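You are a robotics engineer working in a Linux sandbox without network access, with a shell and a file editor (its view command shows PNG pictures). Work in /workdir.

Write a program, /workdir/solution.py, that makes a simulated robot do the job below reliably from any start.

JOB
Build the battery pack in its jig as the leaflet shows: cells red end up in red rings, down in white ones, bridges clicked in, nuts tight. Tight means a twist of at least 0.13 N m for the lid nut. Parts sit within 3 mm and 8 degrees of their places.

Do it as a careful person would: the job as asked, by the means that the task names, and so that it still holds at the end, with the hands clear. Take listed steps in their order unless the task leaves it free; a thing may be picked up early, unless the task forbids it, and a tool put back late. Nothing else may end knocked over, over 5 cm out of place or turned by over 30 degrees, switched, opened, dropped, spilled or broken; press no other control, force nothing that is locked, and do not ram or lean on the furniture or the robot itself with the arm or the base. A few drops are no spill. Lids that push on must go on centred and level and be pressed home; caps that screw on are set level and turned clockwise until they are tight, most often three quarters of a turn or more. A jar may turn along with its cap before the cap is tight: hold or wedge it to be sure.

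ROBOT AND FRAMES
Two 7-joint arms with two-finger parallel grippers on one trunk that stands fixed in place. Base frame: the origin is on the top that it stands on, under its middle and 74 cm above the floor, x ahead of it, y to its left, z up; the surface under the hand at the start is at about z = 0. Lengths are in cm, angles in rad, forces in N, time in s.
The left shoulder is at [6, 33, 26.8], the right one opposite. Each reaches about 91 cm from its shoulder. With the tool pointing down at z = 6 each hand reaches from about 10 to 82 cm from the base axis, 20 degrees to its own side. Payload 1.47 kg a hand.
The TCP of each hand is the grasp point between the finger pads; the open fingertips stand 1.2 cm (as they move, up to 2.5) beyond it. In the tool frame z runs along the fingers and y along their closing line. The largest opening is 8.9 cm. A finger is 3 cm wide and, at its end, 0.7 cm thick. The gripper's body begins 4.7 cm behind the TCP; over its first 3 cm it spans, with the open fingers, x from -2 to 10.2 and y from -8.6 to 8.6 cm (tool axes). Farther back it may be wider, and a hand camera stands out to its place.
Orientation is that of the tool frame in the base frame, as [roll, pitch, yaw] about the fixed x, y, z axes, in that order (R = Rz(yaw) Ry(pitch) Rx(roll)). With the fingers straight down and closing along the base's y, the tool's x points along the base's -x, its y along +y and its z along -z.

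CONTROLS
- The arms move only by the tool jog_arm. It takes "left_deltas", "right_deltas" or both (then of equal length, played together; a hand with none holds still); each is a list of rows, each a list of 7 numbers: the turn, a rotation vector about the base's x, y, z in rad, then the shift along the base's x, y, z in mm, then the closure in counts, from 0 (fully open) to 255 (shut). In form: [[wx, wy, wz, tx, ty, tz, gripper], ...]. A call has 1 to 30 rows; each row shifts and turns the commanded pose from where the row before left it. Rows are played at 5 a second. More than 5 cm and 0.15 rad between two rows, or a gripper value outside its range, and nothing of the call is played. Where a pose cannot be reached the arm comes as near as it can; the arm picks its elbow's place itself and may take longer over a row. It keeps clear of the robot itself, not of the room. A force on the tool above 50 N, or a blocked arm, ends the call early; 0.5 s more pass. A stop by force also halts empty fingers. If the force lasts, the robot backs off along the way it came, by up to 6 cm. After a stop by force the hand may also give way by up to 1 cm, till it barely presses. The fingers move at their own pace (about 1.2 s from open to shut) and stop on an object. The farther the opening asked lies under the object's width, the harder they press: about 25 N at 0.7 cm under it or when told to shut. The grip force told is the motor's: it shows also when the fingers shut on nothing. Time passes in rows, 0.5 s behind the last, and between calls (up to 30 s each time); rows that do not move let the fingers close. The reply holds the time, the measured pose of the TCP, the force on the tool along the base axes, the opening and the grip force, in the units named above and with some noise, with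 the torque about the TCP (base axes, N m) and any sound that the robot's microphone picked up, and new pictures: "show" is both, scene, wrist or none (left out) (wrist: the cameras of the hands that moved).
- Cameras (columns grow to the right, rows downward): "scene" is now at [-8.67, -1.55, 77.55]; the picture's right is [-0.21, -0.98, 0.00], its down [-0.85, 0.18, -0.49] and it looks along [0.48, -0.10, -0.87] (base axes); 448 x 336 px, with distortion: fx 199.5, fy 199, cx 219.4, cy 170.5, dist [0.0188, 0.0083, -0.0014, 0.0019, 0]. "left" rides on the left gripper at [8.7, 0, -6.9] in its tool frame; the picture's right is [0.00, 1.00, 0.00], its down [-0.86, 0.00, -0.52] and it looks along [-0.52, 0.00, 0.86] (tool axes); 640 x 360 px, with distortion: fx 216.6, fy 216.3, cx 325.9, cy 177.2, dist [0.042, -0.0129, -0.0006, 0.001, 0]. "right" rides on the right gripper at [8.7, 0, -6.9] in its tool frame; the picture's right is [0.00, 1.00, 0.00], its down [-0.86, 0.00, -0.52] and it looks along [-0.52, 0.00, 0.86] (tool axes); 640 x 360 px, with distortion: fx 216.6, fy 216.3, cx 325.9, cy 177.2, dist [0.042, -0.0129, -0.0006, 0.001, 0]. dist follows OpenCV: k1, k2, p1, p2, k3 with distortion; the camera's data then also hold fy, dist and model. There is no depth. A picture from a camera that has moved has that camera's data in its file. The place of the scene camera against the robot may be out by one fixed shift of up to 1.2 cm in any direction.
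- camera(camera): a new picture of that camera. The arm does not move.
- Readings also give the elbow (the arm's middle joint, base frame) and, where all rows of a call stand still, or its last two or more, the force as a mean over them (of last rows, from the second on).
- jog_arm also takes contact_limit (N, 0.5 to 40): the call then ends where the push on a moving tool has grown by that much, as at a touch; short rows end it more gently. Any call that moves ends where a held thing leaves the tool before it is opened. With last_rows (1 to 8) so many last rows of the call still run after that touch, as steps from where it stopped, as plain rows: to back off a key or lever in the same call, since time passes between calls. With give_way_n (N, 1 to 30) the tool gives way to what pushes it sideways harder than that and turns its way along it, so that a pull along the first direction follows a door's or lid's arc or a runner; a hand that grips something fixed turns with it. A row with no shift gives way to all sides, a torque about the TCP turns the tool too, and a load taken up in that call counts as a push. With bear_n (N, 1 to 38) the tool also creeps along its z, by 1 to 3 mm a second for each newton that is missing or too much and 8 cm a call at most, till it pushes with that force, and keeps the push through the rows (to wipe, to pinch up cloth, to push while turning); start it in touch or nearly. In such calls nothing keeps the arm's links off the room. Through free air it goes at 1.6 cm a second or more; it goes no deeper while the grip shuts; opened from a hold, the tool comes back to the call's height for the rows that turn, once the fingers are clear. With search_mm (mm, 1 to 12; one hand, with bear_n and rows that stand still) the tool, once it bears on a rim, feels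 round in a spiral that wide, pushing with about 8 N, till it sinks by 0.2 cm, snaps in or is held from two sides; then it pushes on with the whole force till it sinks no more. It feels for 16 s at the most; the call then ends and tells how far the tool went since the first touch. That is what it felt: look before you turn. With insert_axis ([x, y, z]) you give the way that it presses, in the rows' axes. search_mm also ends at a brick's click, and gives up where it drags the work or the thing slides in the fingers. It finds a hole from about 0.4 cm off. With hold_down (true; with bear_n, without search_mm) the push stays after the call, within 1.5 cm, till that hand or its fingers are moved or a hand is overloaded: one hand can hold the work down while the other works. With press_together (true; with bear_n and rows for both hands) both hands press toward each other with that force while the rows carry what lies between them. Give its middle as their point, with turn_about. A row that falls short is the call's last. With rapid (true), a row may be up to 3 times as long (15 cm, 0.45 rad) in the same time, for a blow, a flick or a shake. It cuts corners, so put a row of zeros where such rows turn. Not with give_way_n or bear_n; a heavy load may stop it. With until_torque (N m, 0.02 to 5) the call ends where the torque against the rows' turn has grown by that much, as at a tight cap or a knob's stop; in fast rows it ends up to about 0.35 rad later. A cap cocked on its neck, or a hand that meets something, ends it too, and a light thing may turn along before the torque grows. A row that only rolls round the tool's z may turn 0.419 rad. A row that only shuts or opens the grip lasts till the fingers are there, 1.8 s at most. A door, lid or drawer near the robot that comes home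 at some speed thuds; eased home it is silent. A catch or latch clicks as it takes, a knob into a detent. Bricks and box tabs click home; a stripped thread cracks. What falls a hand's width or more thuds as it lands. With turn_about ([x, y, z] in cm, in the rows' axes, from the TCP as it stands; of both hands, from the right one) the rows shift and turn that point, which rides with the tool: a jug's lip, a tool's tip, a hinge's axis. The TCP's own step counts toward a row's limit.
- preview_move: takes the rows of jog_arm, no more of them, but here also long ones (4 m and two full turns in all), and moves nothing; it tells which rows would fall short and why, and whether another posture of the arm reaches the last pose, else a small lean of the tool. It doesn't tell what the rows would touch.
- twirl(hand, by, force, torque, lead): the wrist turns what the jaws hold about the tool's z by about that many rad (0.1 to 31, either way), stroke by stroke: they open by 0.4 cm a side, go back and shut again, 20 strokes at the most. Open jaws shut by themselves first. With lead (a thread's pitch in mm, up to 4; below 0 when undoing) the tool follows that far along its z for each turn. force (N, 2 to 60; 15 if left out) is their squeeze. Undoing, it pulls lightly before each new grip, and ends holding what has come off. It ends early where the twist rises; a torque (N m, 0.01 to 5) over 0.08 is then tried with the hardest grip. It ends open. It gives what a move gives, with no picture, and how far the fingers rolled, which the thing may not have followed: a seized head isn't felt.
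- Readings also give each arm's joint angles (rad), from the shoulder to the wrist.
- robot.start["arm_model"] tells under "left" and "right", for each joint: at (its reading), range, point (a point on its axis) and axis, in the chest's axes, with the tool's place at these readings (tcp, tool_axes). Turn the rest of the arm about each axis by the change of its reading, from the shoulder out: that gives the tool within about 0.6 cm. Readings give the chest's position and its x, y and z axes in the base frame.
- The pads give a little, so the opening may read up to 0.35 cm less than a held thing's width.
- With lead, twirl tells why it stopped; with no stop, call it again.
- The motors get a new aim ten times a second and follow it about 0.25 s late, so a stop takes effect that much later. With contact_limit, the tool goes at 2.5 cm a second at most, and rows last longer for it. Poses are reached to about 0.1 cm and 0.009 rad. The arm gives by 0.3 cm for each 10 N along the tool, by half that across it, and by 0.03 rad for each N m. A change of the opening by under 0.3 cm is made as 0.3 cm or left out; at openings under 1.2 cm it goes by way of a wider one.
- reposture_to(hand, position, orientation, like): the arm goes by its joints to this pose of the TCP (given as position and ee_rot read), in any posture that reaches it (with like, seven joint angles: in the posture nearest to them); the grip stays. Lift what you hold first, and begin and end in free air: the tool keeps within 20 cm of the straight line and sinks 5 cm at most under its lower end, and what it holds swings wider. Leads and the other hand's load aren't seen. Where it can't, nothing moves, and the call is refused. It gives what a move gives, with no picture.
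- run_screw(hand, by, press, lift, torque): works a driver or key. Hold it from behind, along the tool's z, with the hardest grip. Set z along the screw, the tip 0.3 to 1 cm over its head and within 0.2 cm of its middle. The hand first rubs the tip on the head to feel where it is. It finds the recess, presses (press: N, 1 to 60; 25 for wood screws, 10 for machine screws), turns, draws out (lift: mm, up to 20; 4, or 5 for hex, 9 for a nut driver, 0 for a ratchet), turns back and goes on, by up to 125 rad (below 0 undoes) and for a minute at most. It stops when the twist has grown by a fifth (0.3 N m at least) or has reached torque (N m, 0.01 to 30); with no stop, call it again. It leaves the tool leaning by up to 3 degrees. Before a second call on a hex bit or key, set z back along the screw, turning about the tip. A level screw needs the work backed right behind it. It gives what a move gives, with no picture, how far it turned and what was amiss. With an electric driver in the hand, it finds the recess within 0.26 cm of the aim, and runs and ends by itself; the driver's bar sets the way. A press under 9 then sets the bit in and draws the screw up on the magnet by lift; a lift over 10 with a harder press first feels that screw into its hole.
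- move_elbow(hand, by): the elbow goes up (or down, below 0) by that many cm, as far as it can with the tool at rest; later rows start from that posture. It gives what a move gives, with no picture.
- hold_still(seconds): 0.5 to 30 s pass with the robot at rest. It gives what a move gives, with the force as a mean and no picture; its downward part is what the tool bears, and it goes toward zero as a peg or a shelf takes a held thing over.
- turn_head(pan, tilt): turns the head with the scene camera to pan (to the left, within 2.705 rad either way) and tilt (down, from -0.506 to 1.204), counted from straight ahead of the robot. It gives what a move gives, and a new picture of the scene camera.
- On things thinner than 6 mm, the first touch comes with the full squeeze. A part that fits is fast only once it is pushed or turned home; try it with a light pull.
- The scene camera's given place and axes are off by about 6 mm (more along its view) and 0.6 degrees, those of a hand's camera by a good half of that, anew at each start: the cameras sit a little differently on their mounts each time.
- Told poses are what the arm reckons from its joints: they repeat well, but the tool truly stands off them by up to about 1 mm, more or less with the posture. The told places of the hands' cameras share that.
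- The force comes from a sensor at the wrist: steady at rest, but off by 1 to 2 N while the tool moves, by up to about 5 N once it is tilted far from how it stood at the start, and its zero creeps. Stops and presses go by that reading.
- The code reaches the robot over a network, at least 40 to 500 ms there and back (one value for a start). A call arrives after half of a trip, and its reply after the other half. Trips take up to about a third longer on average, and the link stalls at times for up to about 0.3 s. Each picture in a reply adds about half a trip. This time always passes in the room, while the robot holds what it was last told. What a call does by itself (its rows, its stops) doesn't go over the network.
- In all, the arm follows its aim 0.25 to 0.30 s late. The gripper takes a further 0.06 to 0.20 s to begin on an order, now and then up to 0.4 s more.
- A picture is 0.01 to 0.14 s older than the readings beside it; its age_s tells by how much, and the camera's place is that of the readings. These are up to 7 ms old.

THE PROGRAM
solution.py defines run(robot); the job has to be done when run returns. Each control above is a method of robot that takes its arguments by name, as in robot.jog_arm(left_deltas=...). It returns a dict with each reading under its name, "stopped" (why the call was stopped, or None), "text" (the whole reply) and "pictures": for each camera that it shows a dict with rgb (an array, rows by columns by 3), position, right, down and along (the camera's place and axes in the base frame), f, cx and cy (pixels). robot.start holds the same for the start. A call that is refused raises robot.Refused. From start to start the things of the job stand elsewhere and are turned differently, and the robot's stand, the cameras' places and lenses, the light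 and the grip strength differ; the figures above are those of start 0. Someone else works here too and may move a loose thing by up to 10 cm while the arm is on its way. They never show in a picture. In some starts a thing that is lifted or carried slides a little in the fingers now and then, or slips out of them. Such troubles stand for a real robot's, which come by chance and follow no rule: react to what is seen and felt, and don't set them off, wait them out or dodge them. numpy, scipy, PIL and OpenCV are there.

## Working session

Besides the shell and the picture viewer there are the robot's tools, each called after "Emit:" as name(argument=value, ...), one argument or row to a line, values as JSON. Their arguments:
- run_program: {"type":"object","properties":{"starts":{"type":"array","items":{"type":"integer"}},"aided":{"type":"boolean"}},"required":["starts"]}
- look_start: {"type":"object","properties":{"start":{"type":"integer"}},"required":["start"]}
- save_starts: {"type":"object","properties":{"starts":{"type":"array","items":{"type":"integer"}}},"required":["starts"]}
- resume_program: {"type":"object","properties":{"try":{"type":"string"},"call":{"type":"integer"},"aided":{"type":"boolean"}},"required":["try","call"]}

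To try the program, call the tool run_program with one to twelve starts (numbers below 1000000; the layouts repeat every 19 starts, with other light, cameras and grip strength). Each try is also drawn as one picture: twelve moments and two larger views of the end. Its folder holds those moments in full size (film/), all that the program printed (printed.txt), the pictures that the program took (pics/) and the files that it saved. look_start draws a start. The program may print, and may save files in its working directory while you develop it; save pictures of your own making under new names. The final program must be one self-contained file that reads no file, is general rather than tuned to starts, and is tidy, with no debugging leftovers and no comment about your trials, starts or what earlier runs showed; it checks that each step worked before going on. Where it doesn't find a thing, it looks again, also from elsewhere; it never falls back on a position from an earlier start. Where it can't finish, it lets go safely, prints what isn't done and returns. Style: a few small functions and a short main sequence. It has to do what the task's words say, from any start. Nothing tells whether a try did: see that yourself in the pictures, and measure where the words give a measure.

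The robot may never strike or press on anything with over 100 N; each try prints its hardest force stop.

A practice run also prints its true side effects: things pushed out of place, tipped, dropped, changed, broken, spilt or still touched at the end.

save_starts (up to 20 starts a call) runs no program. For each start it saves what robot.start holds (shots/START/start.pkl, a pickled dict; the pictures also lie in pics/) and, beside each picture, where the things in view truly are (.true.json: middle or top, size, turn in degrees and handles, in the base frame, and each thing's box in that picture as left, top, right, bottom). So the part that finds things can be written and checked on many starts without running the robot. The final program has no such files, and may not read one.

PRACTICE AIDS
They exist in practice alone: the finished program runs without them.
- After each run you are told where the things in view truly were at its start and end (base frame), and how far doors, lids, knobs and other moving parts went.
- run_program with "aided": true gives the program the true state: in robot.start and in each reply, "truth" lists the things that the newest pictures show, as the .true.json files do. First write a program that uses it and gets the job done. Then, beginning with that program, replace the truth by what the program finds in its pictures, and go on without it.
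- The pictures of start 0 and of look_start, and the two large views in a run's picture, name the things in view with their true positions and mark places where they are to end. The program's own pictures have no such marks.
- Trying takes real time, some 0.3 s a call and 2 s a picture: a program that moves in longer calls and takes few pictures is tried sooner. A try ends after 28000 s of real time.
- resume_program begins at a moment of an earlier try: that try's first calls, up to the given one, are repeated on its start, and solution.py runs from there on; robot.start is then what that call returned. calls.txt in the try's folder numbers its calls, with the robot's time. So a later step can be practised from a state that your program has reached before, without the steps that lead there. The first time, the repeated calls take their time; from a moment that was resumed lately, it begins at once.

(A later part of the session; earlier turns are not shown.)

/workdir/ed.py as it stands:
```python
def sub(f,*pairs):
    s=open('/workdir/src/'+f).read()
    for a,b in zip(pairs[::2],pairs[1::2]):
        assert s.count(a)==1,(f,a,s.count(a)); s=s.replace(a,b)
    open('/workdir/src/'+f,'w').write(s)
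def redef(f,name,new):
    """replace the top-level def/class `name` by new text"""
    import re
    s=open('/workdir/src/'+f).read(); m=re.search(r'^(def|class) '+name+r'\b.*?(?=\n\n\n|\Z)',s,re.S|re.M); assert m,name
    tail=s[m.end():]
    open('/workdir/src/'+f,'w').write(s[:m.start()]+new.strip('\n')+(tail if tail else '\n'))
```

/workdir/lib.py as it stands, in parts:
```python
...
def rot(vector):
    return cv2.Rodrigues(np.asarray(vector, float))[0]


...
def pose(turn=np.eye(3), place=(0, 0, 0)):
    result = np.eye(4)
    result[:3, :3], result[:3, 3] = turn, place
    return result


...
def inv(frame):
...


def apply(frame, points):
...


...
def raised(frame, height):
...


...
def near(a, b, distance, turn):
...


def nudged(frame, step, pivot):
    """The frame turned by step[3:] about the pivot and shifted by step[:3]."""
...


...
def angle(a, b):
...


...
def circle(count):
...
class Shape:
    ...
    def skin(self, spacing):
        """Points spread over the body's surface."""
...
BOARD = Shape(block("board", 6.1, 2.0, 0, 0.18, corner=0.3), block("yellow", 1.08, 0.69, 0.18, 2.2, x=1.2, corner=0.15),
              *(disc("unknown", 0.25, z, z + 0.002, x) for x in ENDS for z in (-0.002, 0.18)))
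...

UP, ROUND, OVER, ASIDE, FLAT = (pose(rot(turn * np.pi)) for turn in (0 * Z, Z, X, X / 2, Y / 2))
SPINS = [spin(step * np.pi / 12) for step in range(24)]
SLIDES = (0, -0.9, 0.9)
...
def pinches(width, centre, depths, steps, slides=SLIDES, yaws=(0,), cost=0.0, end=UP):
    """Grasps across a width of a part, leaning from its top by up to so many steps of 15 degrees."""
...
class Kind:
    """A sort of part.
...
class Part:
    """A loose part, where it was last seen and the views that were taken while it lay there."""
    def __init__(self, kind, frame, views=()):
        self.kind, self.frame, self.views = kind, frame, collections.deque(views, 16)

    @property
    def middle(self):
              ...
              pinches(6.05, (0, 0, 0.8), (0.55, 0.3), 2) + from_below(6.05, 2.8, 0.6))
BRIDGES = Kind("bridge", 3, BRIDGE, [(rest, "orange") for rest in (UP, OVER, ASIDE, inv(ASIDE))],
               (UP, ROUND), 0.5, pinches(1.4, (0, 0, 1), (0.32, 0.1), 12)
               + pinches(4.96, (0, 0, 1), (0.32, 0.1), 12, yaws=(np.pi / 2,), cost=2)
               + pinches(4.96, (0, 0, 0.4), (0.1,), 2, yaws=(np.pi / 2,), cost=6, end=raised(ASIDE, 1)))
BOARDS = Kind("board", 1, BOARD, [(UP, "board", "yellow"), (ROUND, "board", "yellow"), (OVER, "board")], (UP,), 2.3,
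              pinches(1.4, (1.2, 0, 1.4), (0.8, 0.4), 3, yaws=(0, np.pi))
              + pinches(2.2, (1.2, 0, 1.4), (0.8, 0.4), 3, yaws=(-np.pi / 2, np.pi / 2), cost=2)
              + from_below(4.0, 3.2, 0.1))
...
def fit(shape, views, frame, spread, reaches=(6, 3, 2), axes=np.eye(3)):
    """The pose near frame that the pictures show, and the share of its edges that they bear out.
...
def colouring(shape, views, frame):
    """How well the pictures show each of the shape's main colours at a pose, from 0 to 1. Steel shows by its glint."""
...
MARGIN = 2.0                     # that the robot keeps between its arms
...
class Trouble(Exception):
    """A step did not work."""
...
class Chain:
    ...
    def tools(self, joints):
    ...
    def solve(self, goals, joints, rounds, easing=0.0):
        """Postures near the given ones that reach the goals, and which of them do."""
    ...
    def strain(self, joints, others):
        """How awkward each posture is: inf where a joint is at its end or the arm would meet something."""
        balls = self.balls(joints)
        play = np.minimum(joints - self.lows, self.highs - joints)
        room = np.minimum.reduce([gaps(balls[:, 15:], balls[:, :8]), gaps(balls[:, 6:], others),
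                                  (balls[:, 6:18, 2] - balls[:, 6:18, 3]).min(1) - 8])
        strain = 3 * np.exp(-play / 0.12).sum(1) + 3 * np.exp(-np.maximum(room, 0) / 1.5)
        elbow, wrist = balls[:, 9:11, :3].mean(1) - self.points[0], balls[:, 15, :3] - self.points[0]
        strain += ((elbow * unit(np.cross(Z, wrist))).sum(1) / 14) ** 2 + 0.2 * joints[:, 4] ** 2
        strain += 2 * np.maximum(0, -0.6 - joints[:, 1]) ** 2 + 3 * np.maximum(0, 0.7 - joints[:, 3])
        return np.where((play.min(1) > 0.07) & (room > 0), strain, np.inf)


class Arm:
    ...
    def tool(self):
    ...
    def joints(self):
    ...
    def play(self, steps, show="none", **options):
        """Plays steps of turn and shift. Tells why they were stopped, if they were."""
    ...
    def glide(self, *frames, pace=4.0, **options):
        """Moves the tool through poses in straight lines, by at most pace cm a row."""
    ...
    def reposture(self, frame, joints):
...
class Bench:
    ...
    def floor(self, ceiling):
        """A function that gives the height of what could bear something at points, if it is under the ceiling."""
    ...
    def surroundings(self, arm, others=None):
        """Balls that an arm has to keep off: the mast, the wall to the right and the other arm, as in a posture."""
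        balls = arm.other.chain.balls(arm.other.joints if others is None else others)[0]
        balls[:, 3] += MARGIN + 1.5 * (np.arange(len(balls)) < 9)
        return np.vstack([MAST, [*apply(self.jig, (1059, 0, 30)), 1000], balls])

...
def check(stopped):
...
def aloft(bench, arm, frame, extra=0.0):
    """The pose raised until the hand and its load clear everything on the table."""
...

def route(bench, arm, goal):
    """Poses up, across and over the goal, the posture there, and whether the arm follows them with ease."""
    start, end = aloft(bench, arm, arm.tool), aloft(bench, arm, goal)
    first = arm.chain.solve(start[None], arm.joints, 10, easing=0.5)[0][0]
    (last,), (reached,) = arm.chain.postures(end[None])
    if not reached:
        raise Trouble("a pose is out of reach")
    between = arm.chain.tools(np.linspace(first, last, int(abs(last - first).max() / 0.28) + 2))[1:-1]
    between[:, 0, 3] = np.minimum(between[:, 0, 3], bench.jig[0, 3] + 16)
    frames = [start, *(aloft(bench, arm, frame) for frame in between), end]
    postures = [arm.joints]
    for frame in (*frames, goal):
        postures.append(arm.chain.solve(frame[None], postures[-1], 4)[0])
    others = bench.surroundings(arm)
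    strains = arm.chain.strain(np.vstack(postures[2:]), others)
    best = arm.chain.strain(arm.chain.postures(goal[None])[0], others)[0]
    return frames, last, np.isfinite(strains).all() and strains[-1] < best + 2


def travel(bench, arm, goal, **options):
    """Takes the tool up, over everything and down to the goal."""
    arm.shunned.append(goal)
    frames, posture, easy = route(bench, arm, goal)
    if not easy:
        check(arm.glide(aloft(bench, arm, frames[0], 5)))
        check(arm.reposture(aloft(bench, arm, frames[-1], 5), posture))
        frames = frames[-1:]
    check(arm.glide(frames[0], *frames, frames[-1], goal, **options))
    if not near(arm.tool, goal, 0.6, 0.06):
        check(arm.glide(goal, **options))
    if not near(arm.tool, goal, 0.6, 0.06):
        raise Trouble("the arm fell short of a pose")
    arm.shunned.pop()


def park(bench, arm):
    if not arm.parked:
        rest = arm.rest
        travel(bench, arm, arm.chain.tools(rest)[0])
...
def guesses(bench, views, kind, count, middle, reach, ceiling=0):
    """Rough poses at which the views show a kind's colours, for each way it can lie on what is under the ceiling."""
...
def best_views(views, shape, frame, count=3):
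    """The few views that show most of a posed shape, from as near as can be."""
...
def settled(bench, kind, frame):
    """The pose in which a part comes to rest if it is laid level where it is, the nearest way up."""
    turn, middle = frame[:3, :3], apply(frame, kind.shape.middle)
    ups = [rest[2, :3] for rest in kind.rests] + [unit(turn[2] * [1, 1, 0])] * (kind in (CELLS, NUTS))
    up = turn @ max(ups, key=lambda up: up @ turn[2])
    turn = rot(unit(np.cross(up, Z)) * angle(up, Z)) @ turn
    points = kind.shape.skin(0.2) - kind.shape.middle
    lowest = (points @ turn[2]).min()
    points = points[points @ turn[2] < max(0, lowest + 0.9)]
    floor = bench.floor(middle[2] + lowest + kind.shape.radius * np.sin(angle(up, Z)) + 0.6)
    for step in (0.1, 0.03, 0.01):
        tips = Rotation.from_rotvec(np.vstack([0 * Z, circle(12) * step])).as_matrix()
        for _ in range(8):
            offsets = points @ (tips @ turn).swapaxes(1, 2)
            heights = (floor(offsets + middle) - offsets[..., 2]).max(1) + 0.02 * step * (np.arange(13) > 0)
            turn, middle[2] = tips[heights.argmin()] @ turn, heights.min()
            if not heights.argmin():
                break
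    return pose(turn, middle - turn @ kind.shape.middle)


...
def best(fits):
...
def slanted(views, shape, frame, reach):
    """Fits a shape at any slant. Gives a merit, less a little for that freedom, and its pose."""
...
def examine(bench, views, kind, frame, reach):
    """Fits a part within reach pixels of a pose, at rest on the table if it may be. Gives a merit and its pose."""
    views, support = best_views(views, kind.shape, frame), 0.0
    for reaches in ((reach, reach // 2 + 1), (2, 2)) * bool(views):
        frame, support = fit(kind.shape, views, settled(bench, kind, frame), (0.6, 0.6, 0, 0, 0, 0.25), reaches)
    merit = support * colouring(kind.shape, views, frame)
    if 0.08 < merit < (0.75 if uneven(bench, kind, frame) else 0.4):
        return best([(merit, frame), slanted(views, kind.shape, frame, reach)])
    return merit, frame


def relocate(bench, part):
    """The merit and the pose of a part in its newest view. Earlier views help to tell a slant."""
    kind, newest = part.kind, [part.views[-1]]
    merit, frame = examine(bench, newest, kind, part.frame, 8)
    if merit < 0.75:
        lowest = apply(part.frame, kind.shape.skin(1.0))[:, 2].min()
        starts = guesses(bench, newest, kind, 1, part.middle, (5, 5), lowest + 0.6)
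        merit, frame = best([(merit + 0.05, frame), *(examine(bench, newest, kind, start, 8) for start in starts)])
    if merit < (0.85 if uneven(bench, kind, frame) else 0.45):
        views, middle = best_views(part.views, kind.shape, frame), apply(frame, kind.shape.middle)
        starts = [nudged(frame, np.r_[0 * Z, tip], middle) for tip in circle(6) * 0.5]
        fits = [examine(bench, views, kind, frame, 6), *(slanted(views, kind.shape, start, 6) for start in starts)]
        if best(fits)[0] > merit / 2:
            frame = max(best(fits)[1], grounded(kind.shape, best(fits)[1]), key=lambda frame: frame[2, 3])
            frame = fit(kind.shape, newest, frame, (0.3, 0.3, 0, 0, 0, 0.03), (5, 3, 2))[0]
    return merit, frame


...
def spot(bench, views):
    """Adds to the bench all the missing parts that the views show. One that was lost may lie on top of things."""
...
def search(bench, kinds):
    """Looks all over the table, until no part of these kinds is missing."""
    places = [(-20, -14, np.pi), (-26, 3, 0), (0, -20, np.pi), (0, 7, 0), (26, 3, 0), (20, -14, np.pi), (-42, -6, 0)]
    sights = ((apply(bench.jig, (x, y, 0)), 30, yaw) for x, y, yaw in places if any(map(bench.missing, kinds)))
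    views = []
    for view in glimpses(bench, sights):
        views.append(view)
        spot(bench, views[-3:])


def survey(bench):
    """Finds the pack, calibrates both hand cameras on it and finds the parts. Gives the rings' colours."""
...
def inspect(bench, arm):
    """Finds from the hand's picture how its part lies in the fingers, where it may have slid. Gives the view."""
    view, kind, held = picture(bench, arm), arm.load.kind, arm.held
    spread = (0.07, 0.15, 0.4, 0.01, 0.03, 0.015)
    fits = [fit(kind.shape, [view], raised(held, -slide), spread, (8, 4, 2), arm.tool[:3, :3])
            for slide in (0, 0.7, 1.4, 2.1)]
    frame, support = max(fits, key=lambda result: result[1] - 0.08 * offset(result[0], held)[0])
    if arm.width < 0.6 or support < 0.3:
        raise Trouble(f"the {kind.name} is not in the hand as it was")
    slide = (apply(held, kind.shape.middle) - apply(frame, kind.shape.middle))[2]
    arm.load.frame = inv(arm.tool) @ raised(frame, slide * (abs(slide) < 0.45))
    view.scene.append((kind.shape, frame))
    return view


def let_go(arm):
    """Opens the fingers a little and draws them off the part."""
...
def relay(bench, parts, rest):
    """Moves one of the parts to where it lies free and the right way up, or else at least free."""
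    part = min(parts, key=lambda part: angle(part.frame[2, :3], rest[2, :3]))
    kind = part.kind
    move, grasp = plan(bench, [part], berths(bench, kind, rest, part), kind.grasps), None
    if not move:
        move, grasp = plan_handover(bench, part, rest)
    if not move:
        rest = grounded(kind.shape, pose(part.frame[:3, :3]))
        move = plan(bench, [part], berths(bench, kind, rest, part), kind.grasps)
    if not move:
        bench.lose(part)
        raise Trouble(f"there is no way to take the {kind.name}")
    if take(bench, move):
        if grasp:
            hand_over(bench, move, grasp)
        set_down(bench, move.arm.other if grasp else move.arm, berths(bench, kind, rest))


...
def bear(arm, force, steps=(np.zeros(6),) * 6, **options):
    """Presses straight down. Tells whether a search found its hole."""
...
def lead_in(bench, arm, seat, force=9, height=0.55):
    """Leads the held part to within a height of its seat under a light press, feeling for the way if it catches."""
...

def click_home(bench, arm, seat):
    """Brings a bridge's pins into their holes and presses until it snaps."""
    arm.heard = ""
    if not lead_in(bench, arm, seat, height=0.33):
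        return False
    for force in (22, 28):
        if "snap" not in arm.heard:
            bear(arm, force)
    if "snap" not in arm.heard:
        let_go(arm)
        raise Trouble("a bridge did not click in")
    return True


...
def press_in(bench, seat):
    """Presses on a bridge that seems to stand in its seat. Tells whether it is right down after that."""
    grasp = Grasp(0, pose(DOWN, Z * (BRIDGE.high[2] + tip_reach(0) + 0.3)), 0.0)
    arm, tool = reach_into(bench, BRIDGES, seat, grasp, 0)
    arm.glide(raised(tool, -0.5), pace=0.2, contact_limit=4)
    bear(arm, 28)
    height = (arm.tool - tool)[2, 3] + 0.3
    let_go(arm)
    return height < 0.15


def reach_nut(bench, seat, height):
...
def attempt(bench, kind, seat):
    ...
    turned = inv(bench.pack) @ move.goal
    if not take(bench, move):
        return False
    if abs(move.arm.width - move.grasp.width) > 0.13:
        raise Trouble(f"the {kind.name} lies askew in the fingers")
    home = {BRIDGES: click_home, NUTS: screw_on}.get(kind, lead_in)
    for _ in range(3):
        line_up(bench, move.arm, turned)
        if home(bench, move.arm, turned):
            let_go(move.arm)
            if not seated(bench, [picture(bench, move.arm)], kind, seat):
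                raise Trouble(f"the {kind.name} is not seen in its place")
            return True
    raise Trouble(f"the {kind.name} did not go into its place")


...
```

```bash
cd /workdir && cat > /tmp/e.py <<'EOF'
from ed import *
# A: soft margin, stretch limit
sub('50_bench.py', "balls[:, 3] += MARGIN + 1.5 * (np.arange(len(balls)) < 9)", "balls[:, 3] += MARGIN")
sub('40_arms.py', "3 * np.exp(-np.maximum(room, 0) / 1.5)", "7 * np.exp(-np.maximum(room, 0) / 1.5)",
    "3 * np.maximum(0, 0.7 - joints[:, 3])", "3 * np.maximum(0, 1.2 - joints[:, 3])",
    "np.where((play.min(1) > 0.07) & (room > 0), strain, np.inf)", "np.where((play.min(1) > 0.07) & (room > 0) & (joints[:, 3] > 0.55), strain, np.inf)")
# B: hubs
redef('50_bench.py', 'route', '''def route(bench, arm, goal):
    """Poses up, across and over the goal."""
    start, end = aloft(bench, arm, arm.tool), aloft(bench, arm, goal)
    (first, last), reached = arm.chain.postures(np.array([start, end]))
    if not reached[1]:
        raise Trouble("a pose is out of reach")
    first[6] += 2 * np.pi * round((arm.joints[0, 6] - first[6]) / (2 * np.pi))
    between = arm.chain.tools(np.linspace(first, last, int(abs(last - first).max() / 0.28) + 2))[1:-1]
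    between[:, 0, 3] = np.minimum(between[:, 0, 3], bench.jig[0, 3] + 16)
    return [start, *(aloft(bench, arm, frame) for frame in between), end]


def follow(bench, arm, joints, frames):
    """The postures in which the arm passes through poses, and their strains: inf from where it runs into trouble."""
    postures = [joints]
    for frame in frames:
        postures.append(arm.chain.solve(frame[None], postures[-1], 4)[0])
    postures = np.vstack(postures[1:])
    costs = arm.chain.strain(postures, bench.surroundings(arm))
    costs[np.logical_and.accumulate(np.isinf(costs))] = 20
    return postures, np.where(np.logical_or.accumulate(np.isinf(costs)), np.inf, costs)
''')
redef('50_bench.py', 'travel', '''def travel(bench, arm, goal, **options):
    """Takes the tool up, over everything and down to the goal. If need be, the arm changes posture in the open."""
    arm.shunned.append(goal)
    frames = route(bench, arm, goal)
    out = follow(bench, arm, arm.joints, [*frames, goal])[1]
    postures, back = follow(bench, arm, arm.chain.postures(goal[None])[0], [goal, *frames[::-1]])
    if out[-1] > min(back[0] + 2, 19):
        detour = 0.2 * np.arange(len(frames))
        leave, enter = (out[:-1] + detour).argmin(), 1 + (back[1:] + detour).argmin()
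        check(arm.glide(frames[0], *frames[:leave], aloft(bench, arm, frames[leave], 5)))
        frames = frames[-enter:]
        check(arm.reposture(aloft(bench, arm, frames[0], 5), postures[enter]))
    check(arm.glide(frames[0], *frames, frames[-1], goal, **options))
    if not near(arm.tool, goal, 0.6, 0.06):
        check(arm.glide(goal, **options))
    if not near(arm.tool, goal, 0.6, 0.06):
        raise Trouble("the arm fell short of a pose")
    arm.shunned.pop()
''')
# D
sub('60_finding.py', """        spot(bench, views[-3:])
""", """        spot(bench, views[-3:])
    if any(map(bench.missing, kinds)):
        del bench.lost[:-1]
""")
# E
redef('60_finding.py', 'uneven', '''def sinking(bench, kind, frame):
    """How far each point of a posed part lies under the floor, and under the floor close by."""
    points = apply(frame, kind.shape.skin(0.3))
    return points[:, 2:], bench.floor(points[:, 2].min() + 2)(points[:, None] + circle(6) * 0.4)


def uneven(bench, kind, frame):
    """Whether there is a step or a thing under a posed part, so that it may lie at any slant."""
    return np.ptp(underneath(bench, kind, frame)[1]) > 0.1


def supported(bench, kind, frame):
    """The pose moved up or down, if need be, so that the part neither floats nor sinks into what bears it."""
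    heights, floors = underneath(bench, kind, frame)
    return raised(frame, np.clip(0, (floors - heights).min(1).max(), (floors - heights).max()))
''')
sub('60_finding.py', '''def sinking(bench, kind, frame):
    """How far each point of a posed part lies under the floor, and under the floor close by."""''', '''def underneath(bench, kind, frame):
    """The height of each point of a posed part, and the heights of the floor close round it."""''')
redef('60_finding.py', 'slanted', '''def slanted(bench, views, kind, frame, reach):
    """Fits a part at any slant. Gives a merit, less a little for that freedom, and its pose."""
    frame = fit(kind.shape, views, frame, (0.4, 0.4, 0.4, 0.25, 0.25, 0.2), (reach, reach // 2 + 1))[0]
    frame, support = fit(kind.shape, views, supported(bench, kind, frame), (0.3, 0.3, 0.05, 0.1, 0.1, 0.1), (3, 2))
    return support * colouring(kind.shape, views, frame) - 0.1, frame
''')
sub('60_finding.py', "slanted(views, kind.shape, frame, reach)])", "slanted(bench, views, kind, frame, reach)])",
    "0.02 * step * (np.arange(13) > 0)", "0.3 * step * (np.arange(13) > 0)")
redef('60_finding.py', 'relocate', '''def relocate(bench, part):
    """The merit and the pose of a part in its newest view. Earlier views help to tell a slant."""
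    kind, newest = part.kind, [part.views[-1]]
    merit, frame = examine(bench, newest, kind, part.frame, 8)
    if merit < 0.75:
        lowest = apply(part.frame, kind.shape.skin(1.0))[:, 2].min()
        starts = guesses(bench, newest, kind, 1, part.middle, (5, 5), lowest + 0.6)
        merit, frame = best([(merit + 0.05, frame), *(examine(bench, newest, kind, start, 8) for start in starts)])
    if merit < (0.85 if uneven(bench, kind, frame) or angle(frame[2, :3], part.frame[2, :3]) > 0.3 else 0.45):
        views, middle = best_views(part.views, kind.shape, frame), apply(frame, kind.shape.middle)
        starts = [part.frame, *(nudged(frame, np.r_[0 * Z, tip], middle) for tip in circle(6) * 0.5)]
        fits = [examine(bench, views, kind, frame, 6), *(slanted(bench, views, kind, start, 6) for start in starts)]
        if best(fits)[0] > merit / 2:
            frame, support = fit(kind.shape, newest, best(fits)[1], (0.3, 0.3, 0, 0, 0, 0.03), (5, 3, 2))
            merit = max(merit, support * colouring(kind.shape, newest, frame))
    return merit, frame
''')
# F, J
sub('25_kinds.py', '''UP, ROUND, OVER, ASIDE, FLAT = (pose(rot(turn * np.pi)) for turn in (0 * Z, Z, X, X / 2, Y / 2))''',
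 '''UP, ROUND, OVER, ASIDE, FLAT = (pose(rot(turn * np.pi)) for turn in (0 * Z, Z, X, X / 2, Y / 2))
HEELED, PITCHED = pose(rot(X * 0.82)), OVER @ pose(rot(Y * 0.31))''',
 '''[(rest, "orange") for rest in (UP, OVER, ASIDE, inv(ASIDE))],
               (UP, ROUND), 0.5, pinches(1.4, (0, 0, 1), (0.32, 0.1), 12)
               + pinches(4.96, (0, 0, 1), (0.32, 0.1), 12, yaws=(np.pi / 2,), cost=2)''',
 '''[(rest, "orange") for rest in (UP, OVER, ASIDE, inv(ASIDE), HEELED, inv(HEELED))],
               (UP, ROUND), 0.5, pinches(1.4, (0, 0, 1), (0.32, 0.1, -0.12), 12)
               + pinches(4.96, (0, 0, 1), (0.32, 0.1, -0.12), 12, yaws=(np.pi / 2,), cost=2)''',
 '''BOARDS = Kind("board", 1, BOARD, [(UP, "board", "yellow"), (ROUND, "board", "yellow"), (OVER, "board")], (UP,), 2.3,
''', '''BOARDS = Kind("board", 1, BOARD, [(UP, "board", "yellow"), (ROUND, "board", "yellow"), (OVER, "board"),
                                  (PITCHED, "board"), (ROUND @ PITCHED, "board")], (UP,), 2.3,
''',
 '''        self.kind, self.frame, self.views = kind, frame, collections.deque(views, 16)
''', '''        self.kind, self.frame, self.views = kind, frame, collections.deque(views, 16)
        self.laid = not views    # by the robot itself, at a good place
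''')
# I
sub('80_handling.py', "    spread = (0.07, 0.15, 0.4, 0.01, 0.03, 0.015)\n", "    spread = np.r_[np.maximum((0.07, 0.15, 0.07), 0.4 * abs(arm.tool[2, :3])), 0.01, 0.03, 0.015]\n")
# G
redef('90_building.py', 'click_home', '''def click_home(bench, arm, seat):
    """Brings a bridge's pins into their holes and presses until it snaps."""
    if not lead_in(bench, arm, seat, height=0.33):
        return False
    for force, options in ((22, {}), (12, dict(search_mm=5)), (28, {})):
        if "snap" not in arm.heard:
            bear(arm, force, **options)
    return True
''')
sub('90_building.py', '''        if home(bench, move.arm, turned):
            let_go(move.arm)
''', '''        move.arm.heard = ""
        if home(bench, move.arm, turned):
            let_go(move.arm)
            if kind is BRIDGES and move.arm.heard.rfind("snap") <= move.arm.heard.rfind("pop"):
                raise Trouble("a bridge did not click in")
''',
"    if not move:\n        relay(", "    if not move or move.cost > 10 and not move.part.laid:\n        relay(",
'''    height = (arm.tool - tool)[2, 3] + 0.3
    let_go(arm)
''', '''    height = (arm.tool - tool)[2, 3] + 0.3
    let_go(arm)
    if height >= 0.15:
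        bench.parts.append(Part(BRIDGES, raised(bench.pack @ seat, 0.4)))
''')
EOF
PYTHONPATH=. python3 /tmp/e.py && ./build.sh && cat > /tmp/q.py <<'EOF'
from lib import *
for r in BOARDS.rests[2:]: 
    P=apply(r,BOARD.skin(.2)); print(np.round(r[2],2), np.round(P[P[:,2]<.08][:,0].min(),1), np.round(P[P[:,2]<.08][:,0].max(),1))
EOF
cp /tmp/q.py q.py; python3 q.py; OMP_NUM_THREADS=1 python3 d2.py | grep -v "^left \|^right " | tail -12; OMP_NUM_THREADS=1 python3 t37.py
```

```text
[ 0.   0.  -1.   2.2] 0.1 2.3
[ 0.31  0.   -0.95  2.06] -5.8 1.0
[ 0.31  0.   -0.95  2.06] -1.0 5.8
9.1 1.4 [0, 0] [0.3 inf] [[inf, inf], [inf, inf]]
9.1 1.4 [0, 0] [inf 0.3] [[inf, inf], [inf, inf]]
9.1 1.4 [0, 0] [0.3 inf] [[inf, inf], [inf, inf]]
10.5 4.96 [30, 30] [1.4 1.1] [[inf, inf], [inf, inf]]
10.5 4.96 [30, 30] [1.1 1.4] [[3.2, inf], [3.3, inf]]
10.8 4.96 [15, 15] [inf 0.6] [[inf, inf], [inf, inf]]
10.8 4.96 [15, 15] [0.6 inf] [[2.9, inf], [inf, inf]]
11.1 4.96 [0, 0] [0.3 inf] [[inf, inf], [inf, inf]]
11.1 4.96 [0, 0] [inf 0.3] [[inf, inf], [inf, inf]]
11.1 4.96 [0, 0] [0.3 inf] [[inf, inf], [inf, inf]]
11.1 4.96 [0, 0] [inf 0.3] [[inf, inf], [inf, inf]]
l14.3/g8.7<15,86> 2.617194652557373
[(('board', 0), 61), (('board', 15), 8), (('bridge', 0), 161), (('bridge', 15), 14), (('bridge', 45), 21), (('bridge', 90), 33), (('bridge', 150), 3), (('bridge', 180), 13), (('cell', 0), 128), (('cell', 15), 3), (('cell', 75), 3), (('cell', 90), 12), (('cell', 150), 1), (('cell', 165), 2), (('cell', 180), 124), (('lid', 0), 39), (('nut', 0), 110), (('nut', 30), 5), (('nut', 45), 6), (('nut', 90), 1), (('nut', 180), 3), (('upper holder', 0), 49), (('upper holder', 15), 1), (('upper holder', 150), 2), (('upper holder', 165), 1)]
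[('015_start61', 141, 17, 41), ('015_start61', 143, 26, 41), ('015_start61', 145, 16, 41), ('015_start61', 147, 13, 41), ('015_start73', 134, 75, 90), ('015_start73', 136, 76, 90), ('015_start74', 120, 180, 180), ('015_start75', 133, 90, 90), ('015_start75', 136, 75, 90), ('015_start75', 139, 90, 90), ('015_start75', 142, 90, 90), ('018_start80', 153, 38, 41), ('018_start80', 154, 36, 41), ('019_start1008', 207, 175, 180), ('019_start1008', 208, 180, 180), ('019_start1012', 196, 83, 90), ('019_start1013', 172, 90, 90), ('019_start1013', 173, 90, 90), ('019_start1013', 200, 90, 90), ('019_start1020', 261, 174, 154), ('019_start1020', 264, 163, 154), ('019_start1020', 265, 163, 154), ('019_start1020', 280, 180, 180), ('019_start1021', 175, 90, 90), ('019_start1021', 192, 4, 180), ('019_start1021', 233, 180, 180), ('019_start1021', 260, 85, 90), ('019_start1021', 261, 90, 90), ('019_start1021', 270, 90, 90), ('019_start1021', 288, 3, 180), ('019_start1021', 312, 0, 180), ('019_start1021', 344, 180, 180), ('019_start1021', 345, 180, 180), ('019_start1021', 383, 180, 180), ('019_start92', 141, 81, 90), ('019_start92', 142, 90, 90), ('019_start93', 124, 180, 180), ('019_start93', 141, 90, 90), ('019_start94', 144, 105, 90), ('019_start94', 145, 90, 90), ('019_start94', 146, 62, 90), ('019_start94', 148, 92, 90), ('019_start94', 150, 90, 90), ('019_start99', 110, 15, 41), ('019_start99', 154, 74, 90), ('019_start99', 155, 77, 90), ('019_start99', 170, 67, 90), ('019_start99', 174, 73, 90), ('019_start99', 189, 90, 90), ('020_start1011', 243, 35, 41), ('020_start1011', 245, 38, 41), ('020_start1011', 262, 59, 47), ('020_start1011', 263, 90, 47), ('020_start1011', 265, 0, 47), ('020_start1011', 267, 90, 47), ('020_start1011', 269, 0, 47), ('020_start1011', 271, 90, 47), ('020_start1011',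 273, 0, 47), ('020_start1011', 275, 90, 47), ('020_start1011', 277, 0, 47), ('020_start1011', 279, 90, 47), ('020_start1011', 281, 0, 47), ('020_start1011', 283, 90, 47), ('020_start1019', 282, 73, 90), ('020_start1019', 285, 81, 90), ('020_start1019', 303, 90, 90), ('020_start1019', 304, 90, 90), ('020_start110', 148, 90, 90), ('020_start111', 148, 80, 90), ('020_start112', 133, 163, 180)]
```

```bash
cd /workdir && ls && wc -l src/*.py
```

```text
__pycache__
build.sh
d.py
d2.py
ed.py
inst.pkl
kin.py
lg.sh
lib.py
looks.pkl
m4.pkl
mos.py
mounts.pkl
odd.sh
off.py
pics
q.py
rp.py
runs
sh.sh
shots
sim.py
solution.py
src
src_019
src_020
st.py
st2.py
start0
t1.py
t10.py
t11.py
t12.py
t13.py
t14.py
t15.py
t16.py
t17.py
t18.py
t19.py
t2.py
t20.py
t21.py
t22.py
t23.py
t24.py
t25.py
t26.py
t27.py
t28.py
t29.py
t3.py
t30.py
t31.py
t32.py
t33.py
t34.py
t35.py
t36.py
t37.py
t38.py
t39.py
t4.py
t40.py
t41.py
t42.py
t43.py
t44.py
t45.py
t46.py
t47.py
t48.py
t5.py
t6.py
t7.py
t8.py
t9.py
truth_all.txt
tw.py
v
xlib.py
xp.py
zf.sh
  205 src/10_geometry.py
   63 src/20_things.py
   80 src/25_kinds.py
  234 src/30_vision.py
  191 src/40_arms.py
  181 src/50_bench.py
  236 src/60_finding.py
  113 src/70_planning.py
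  149 src/80_handling.py
  275 src/90_building.py
   96 src/dev.py
   43 src/exp_nut.py
 1866 total
```

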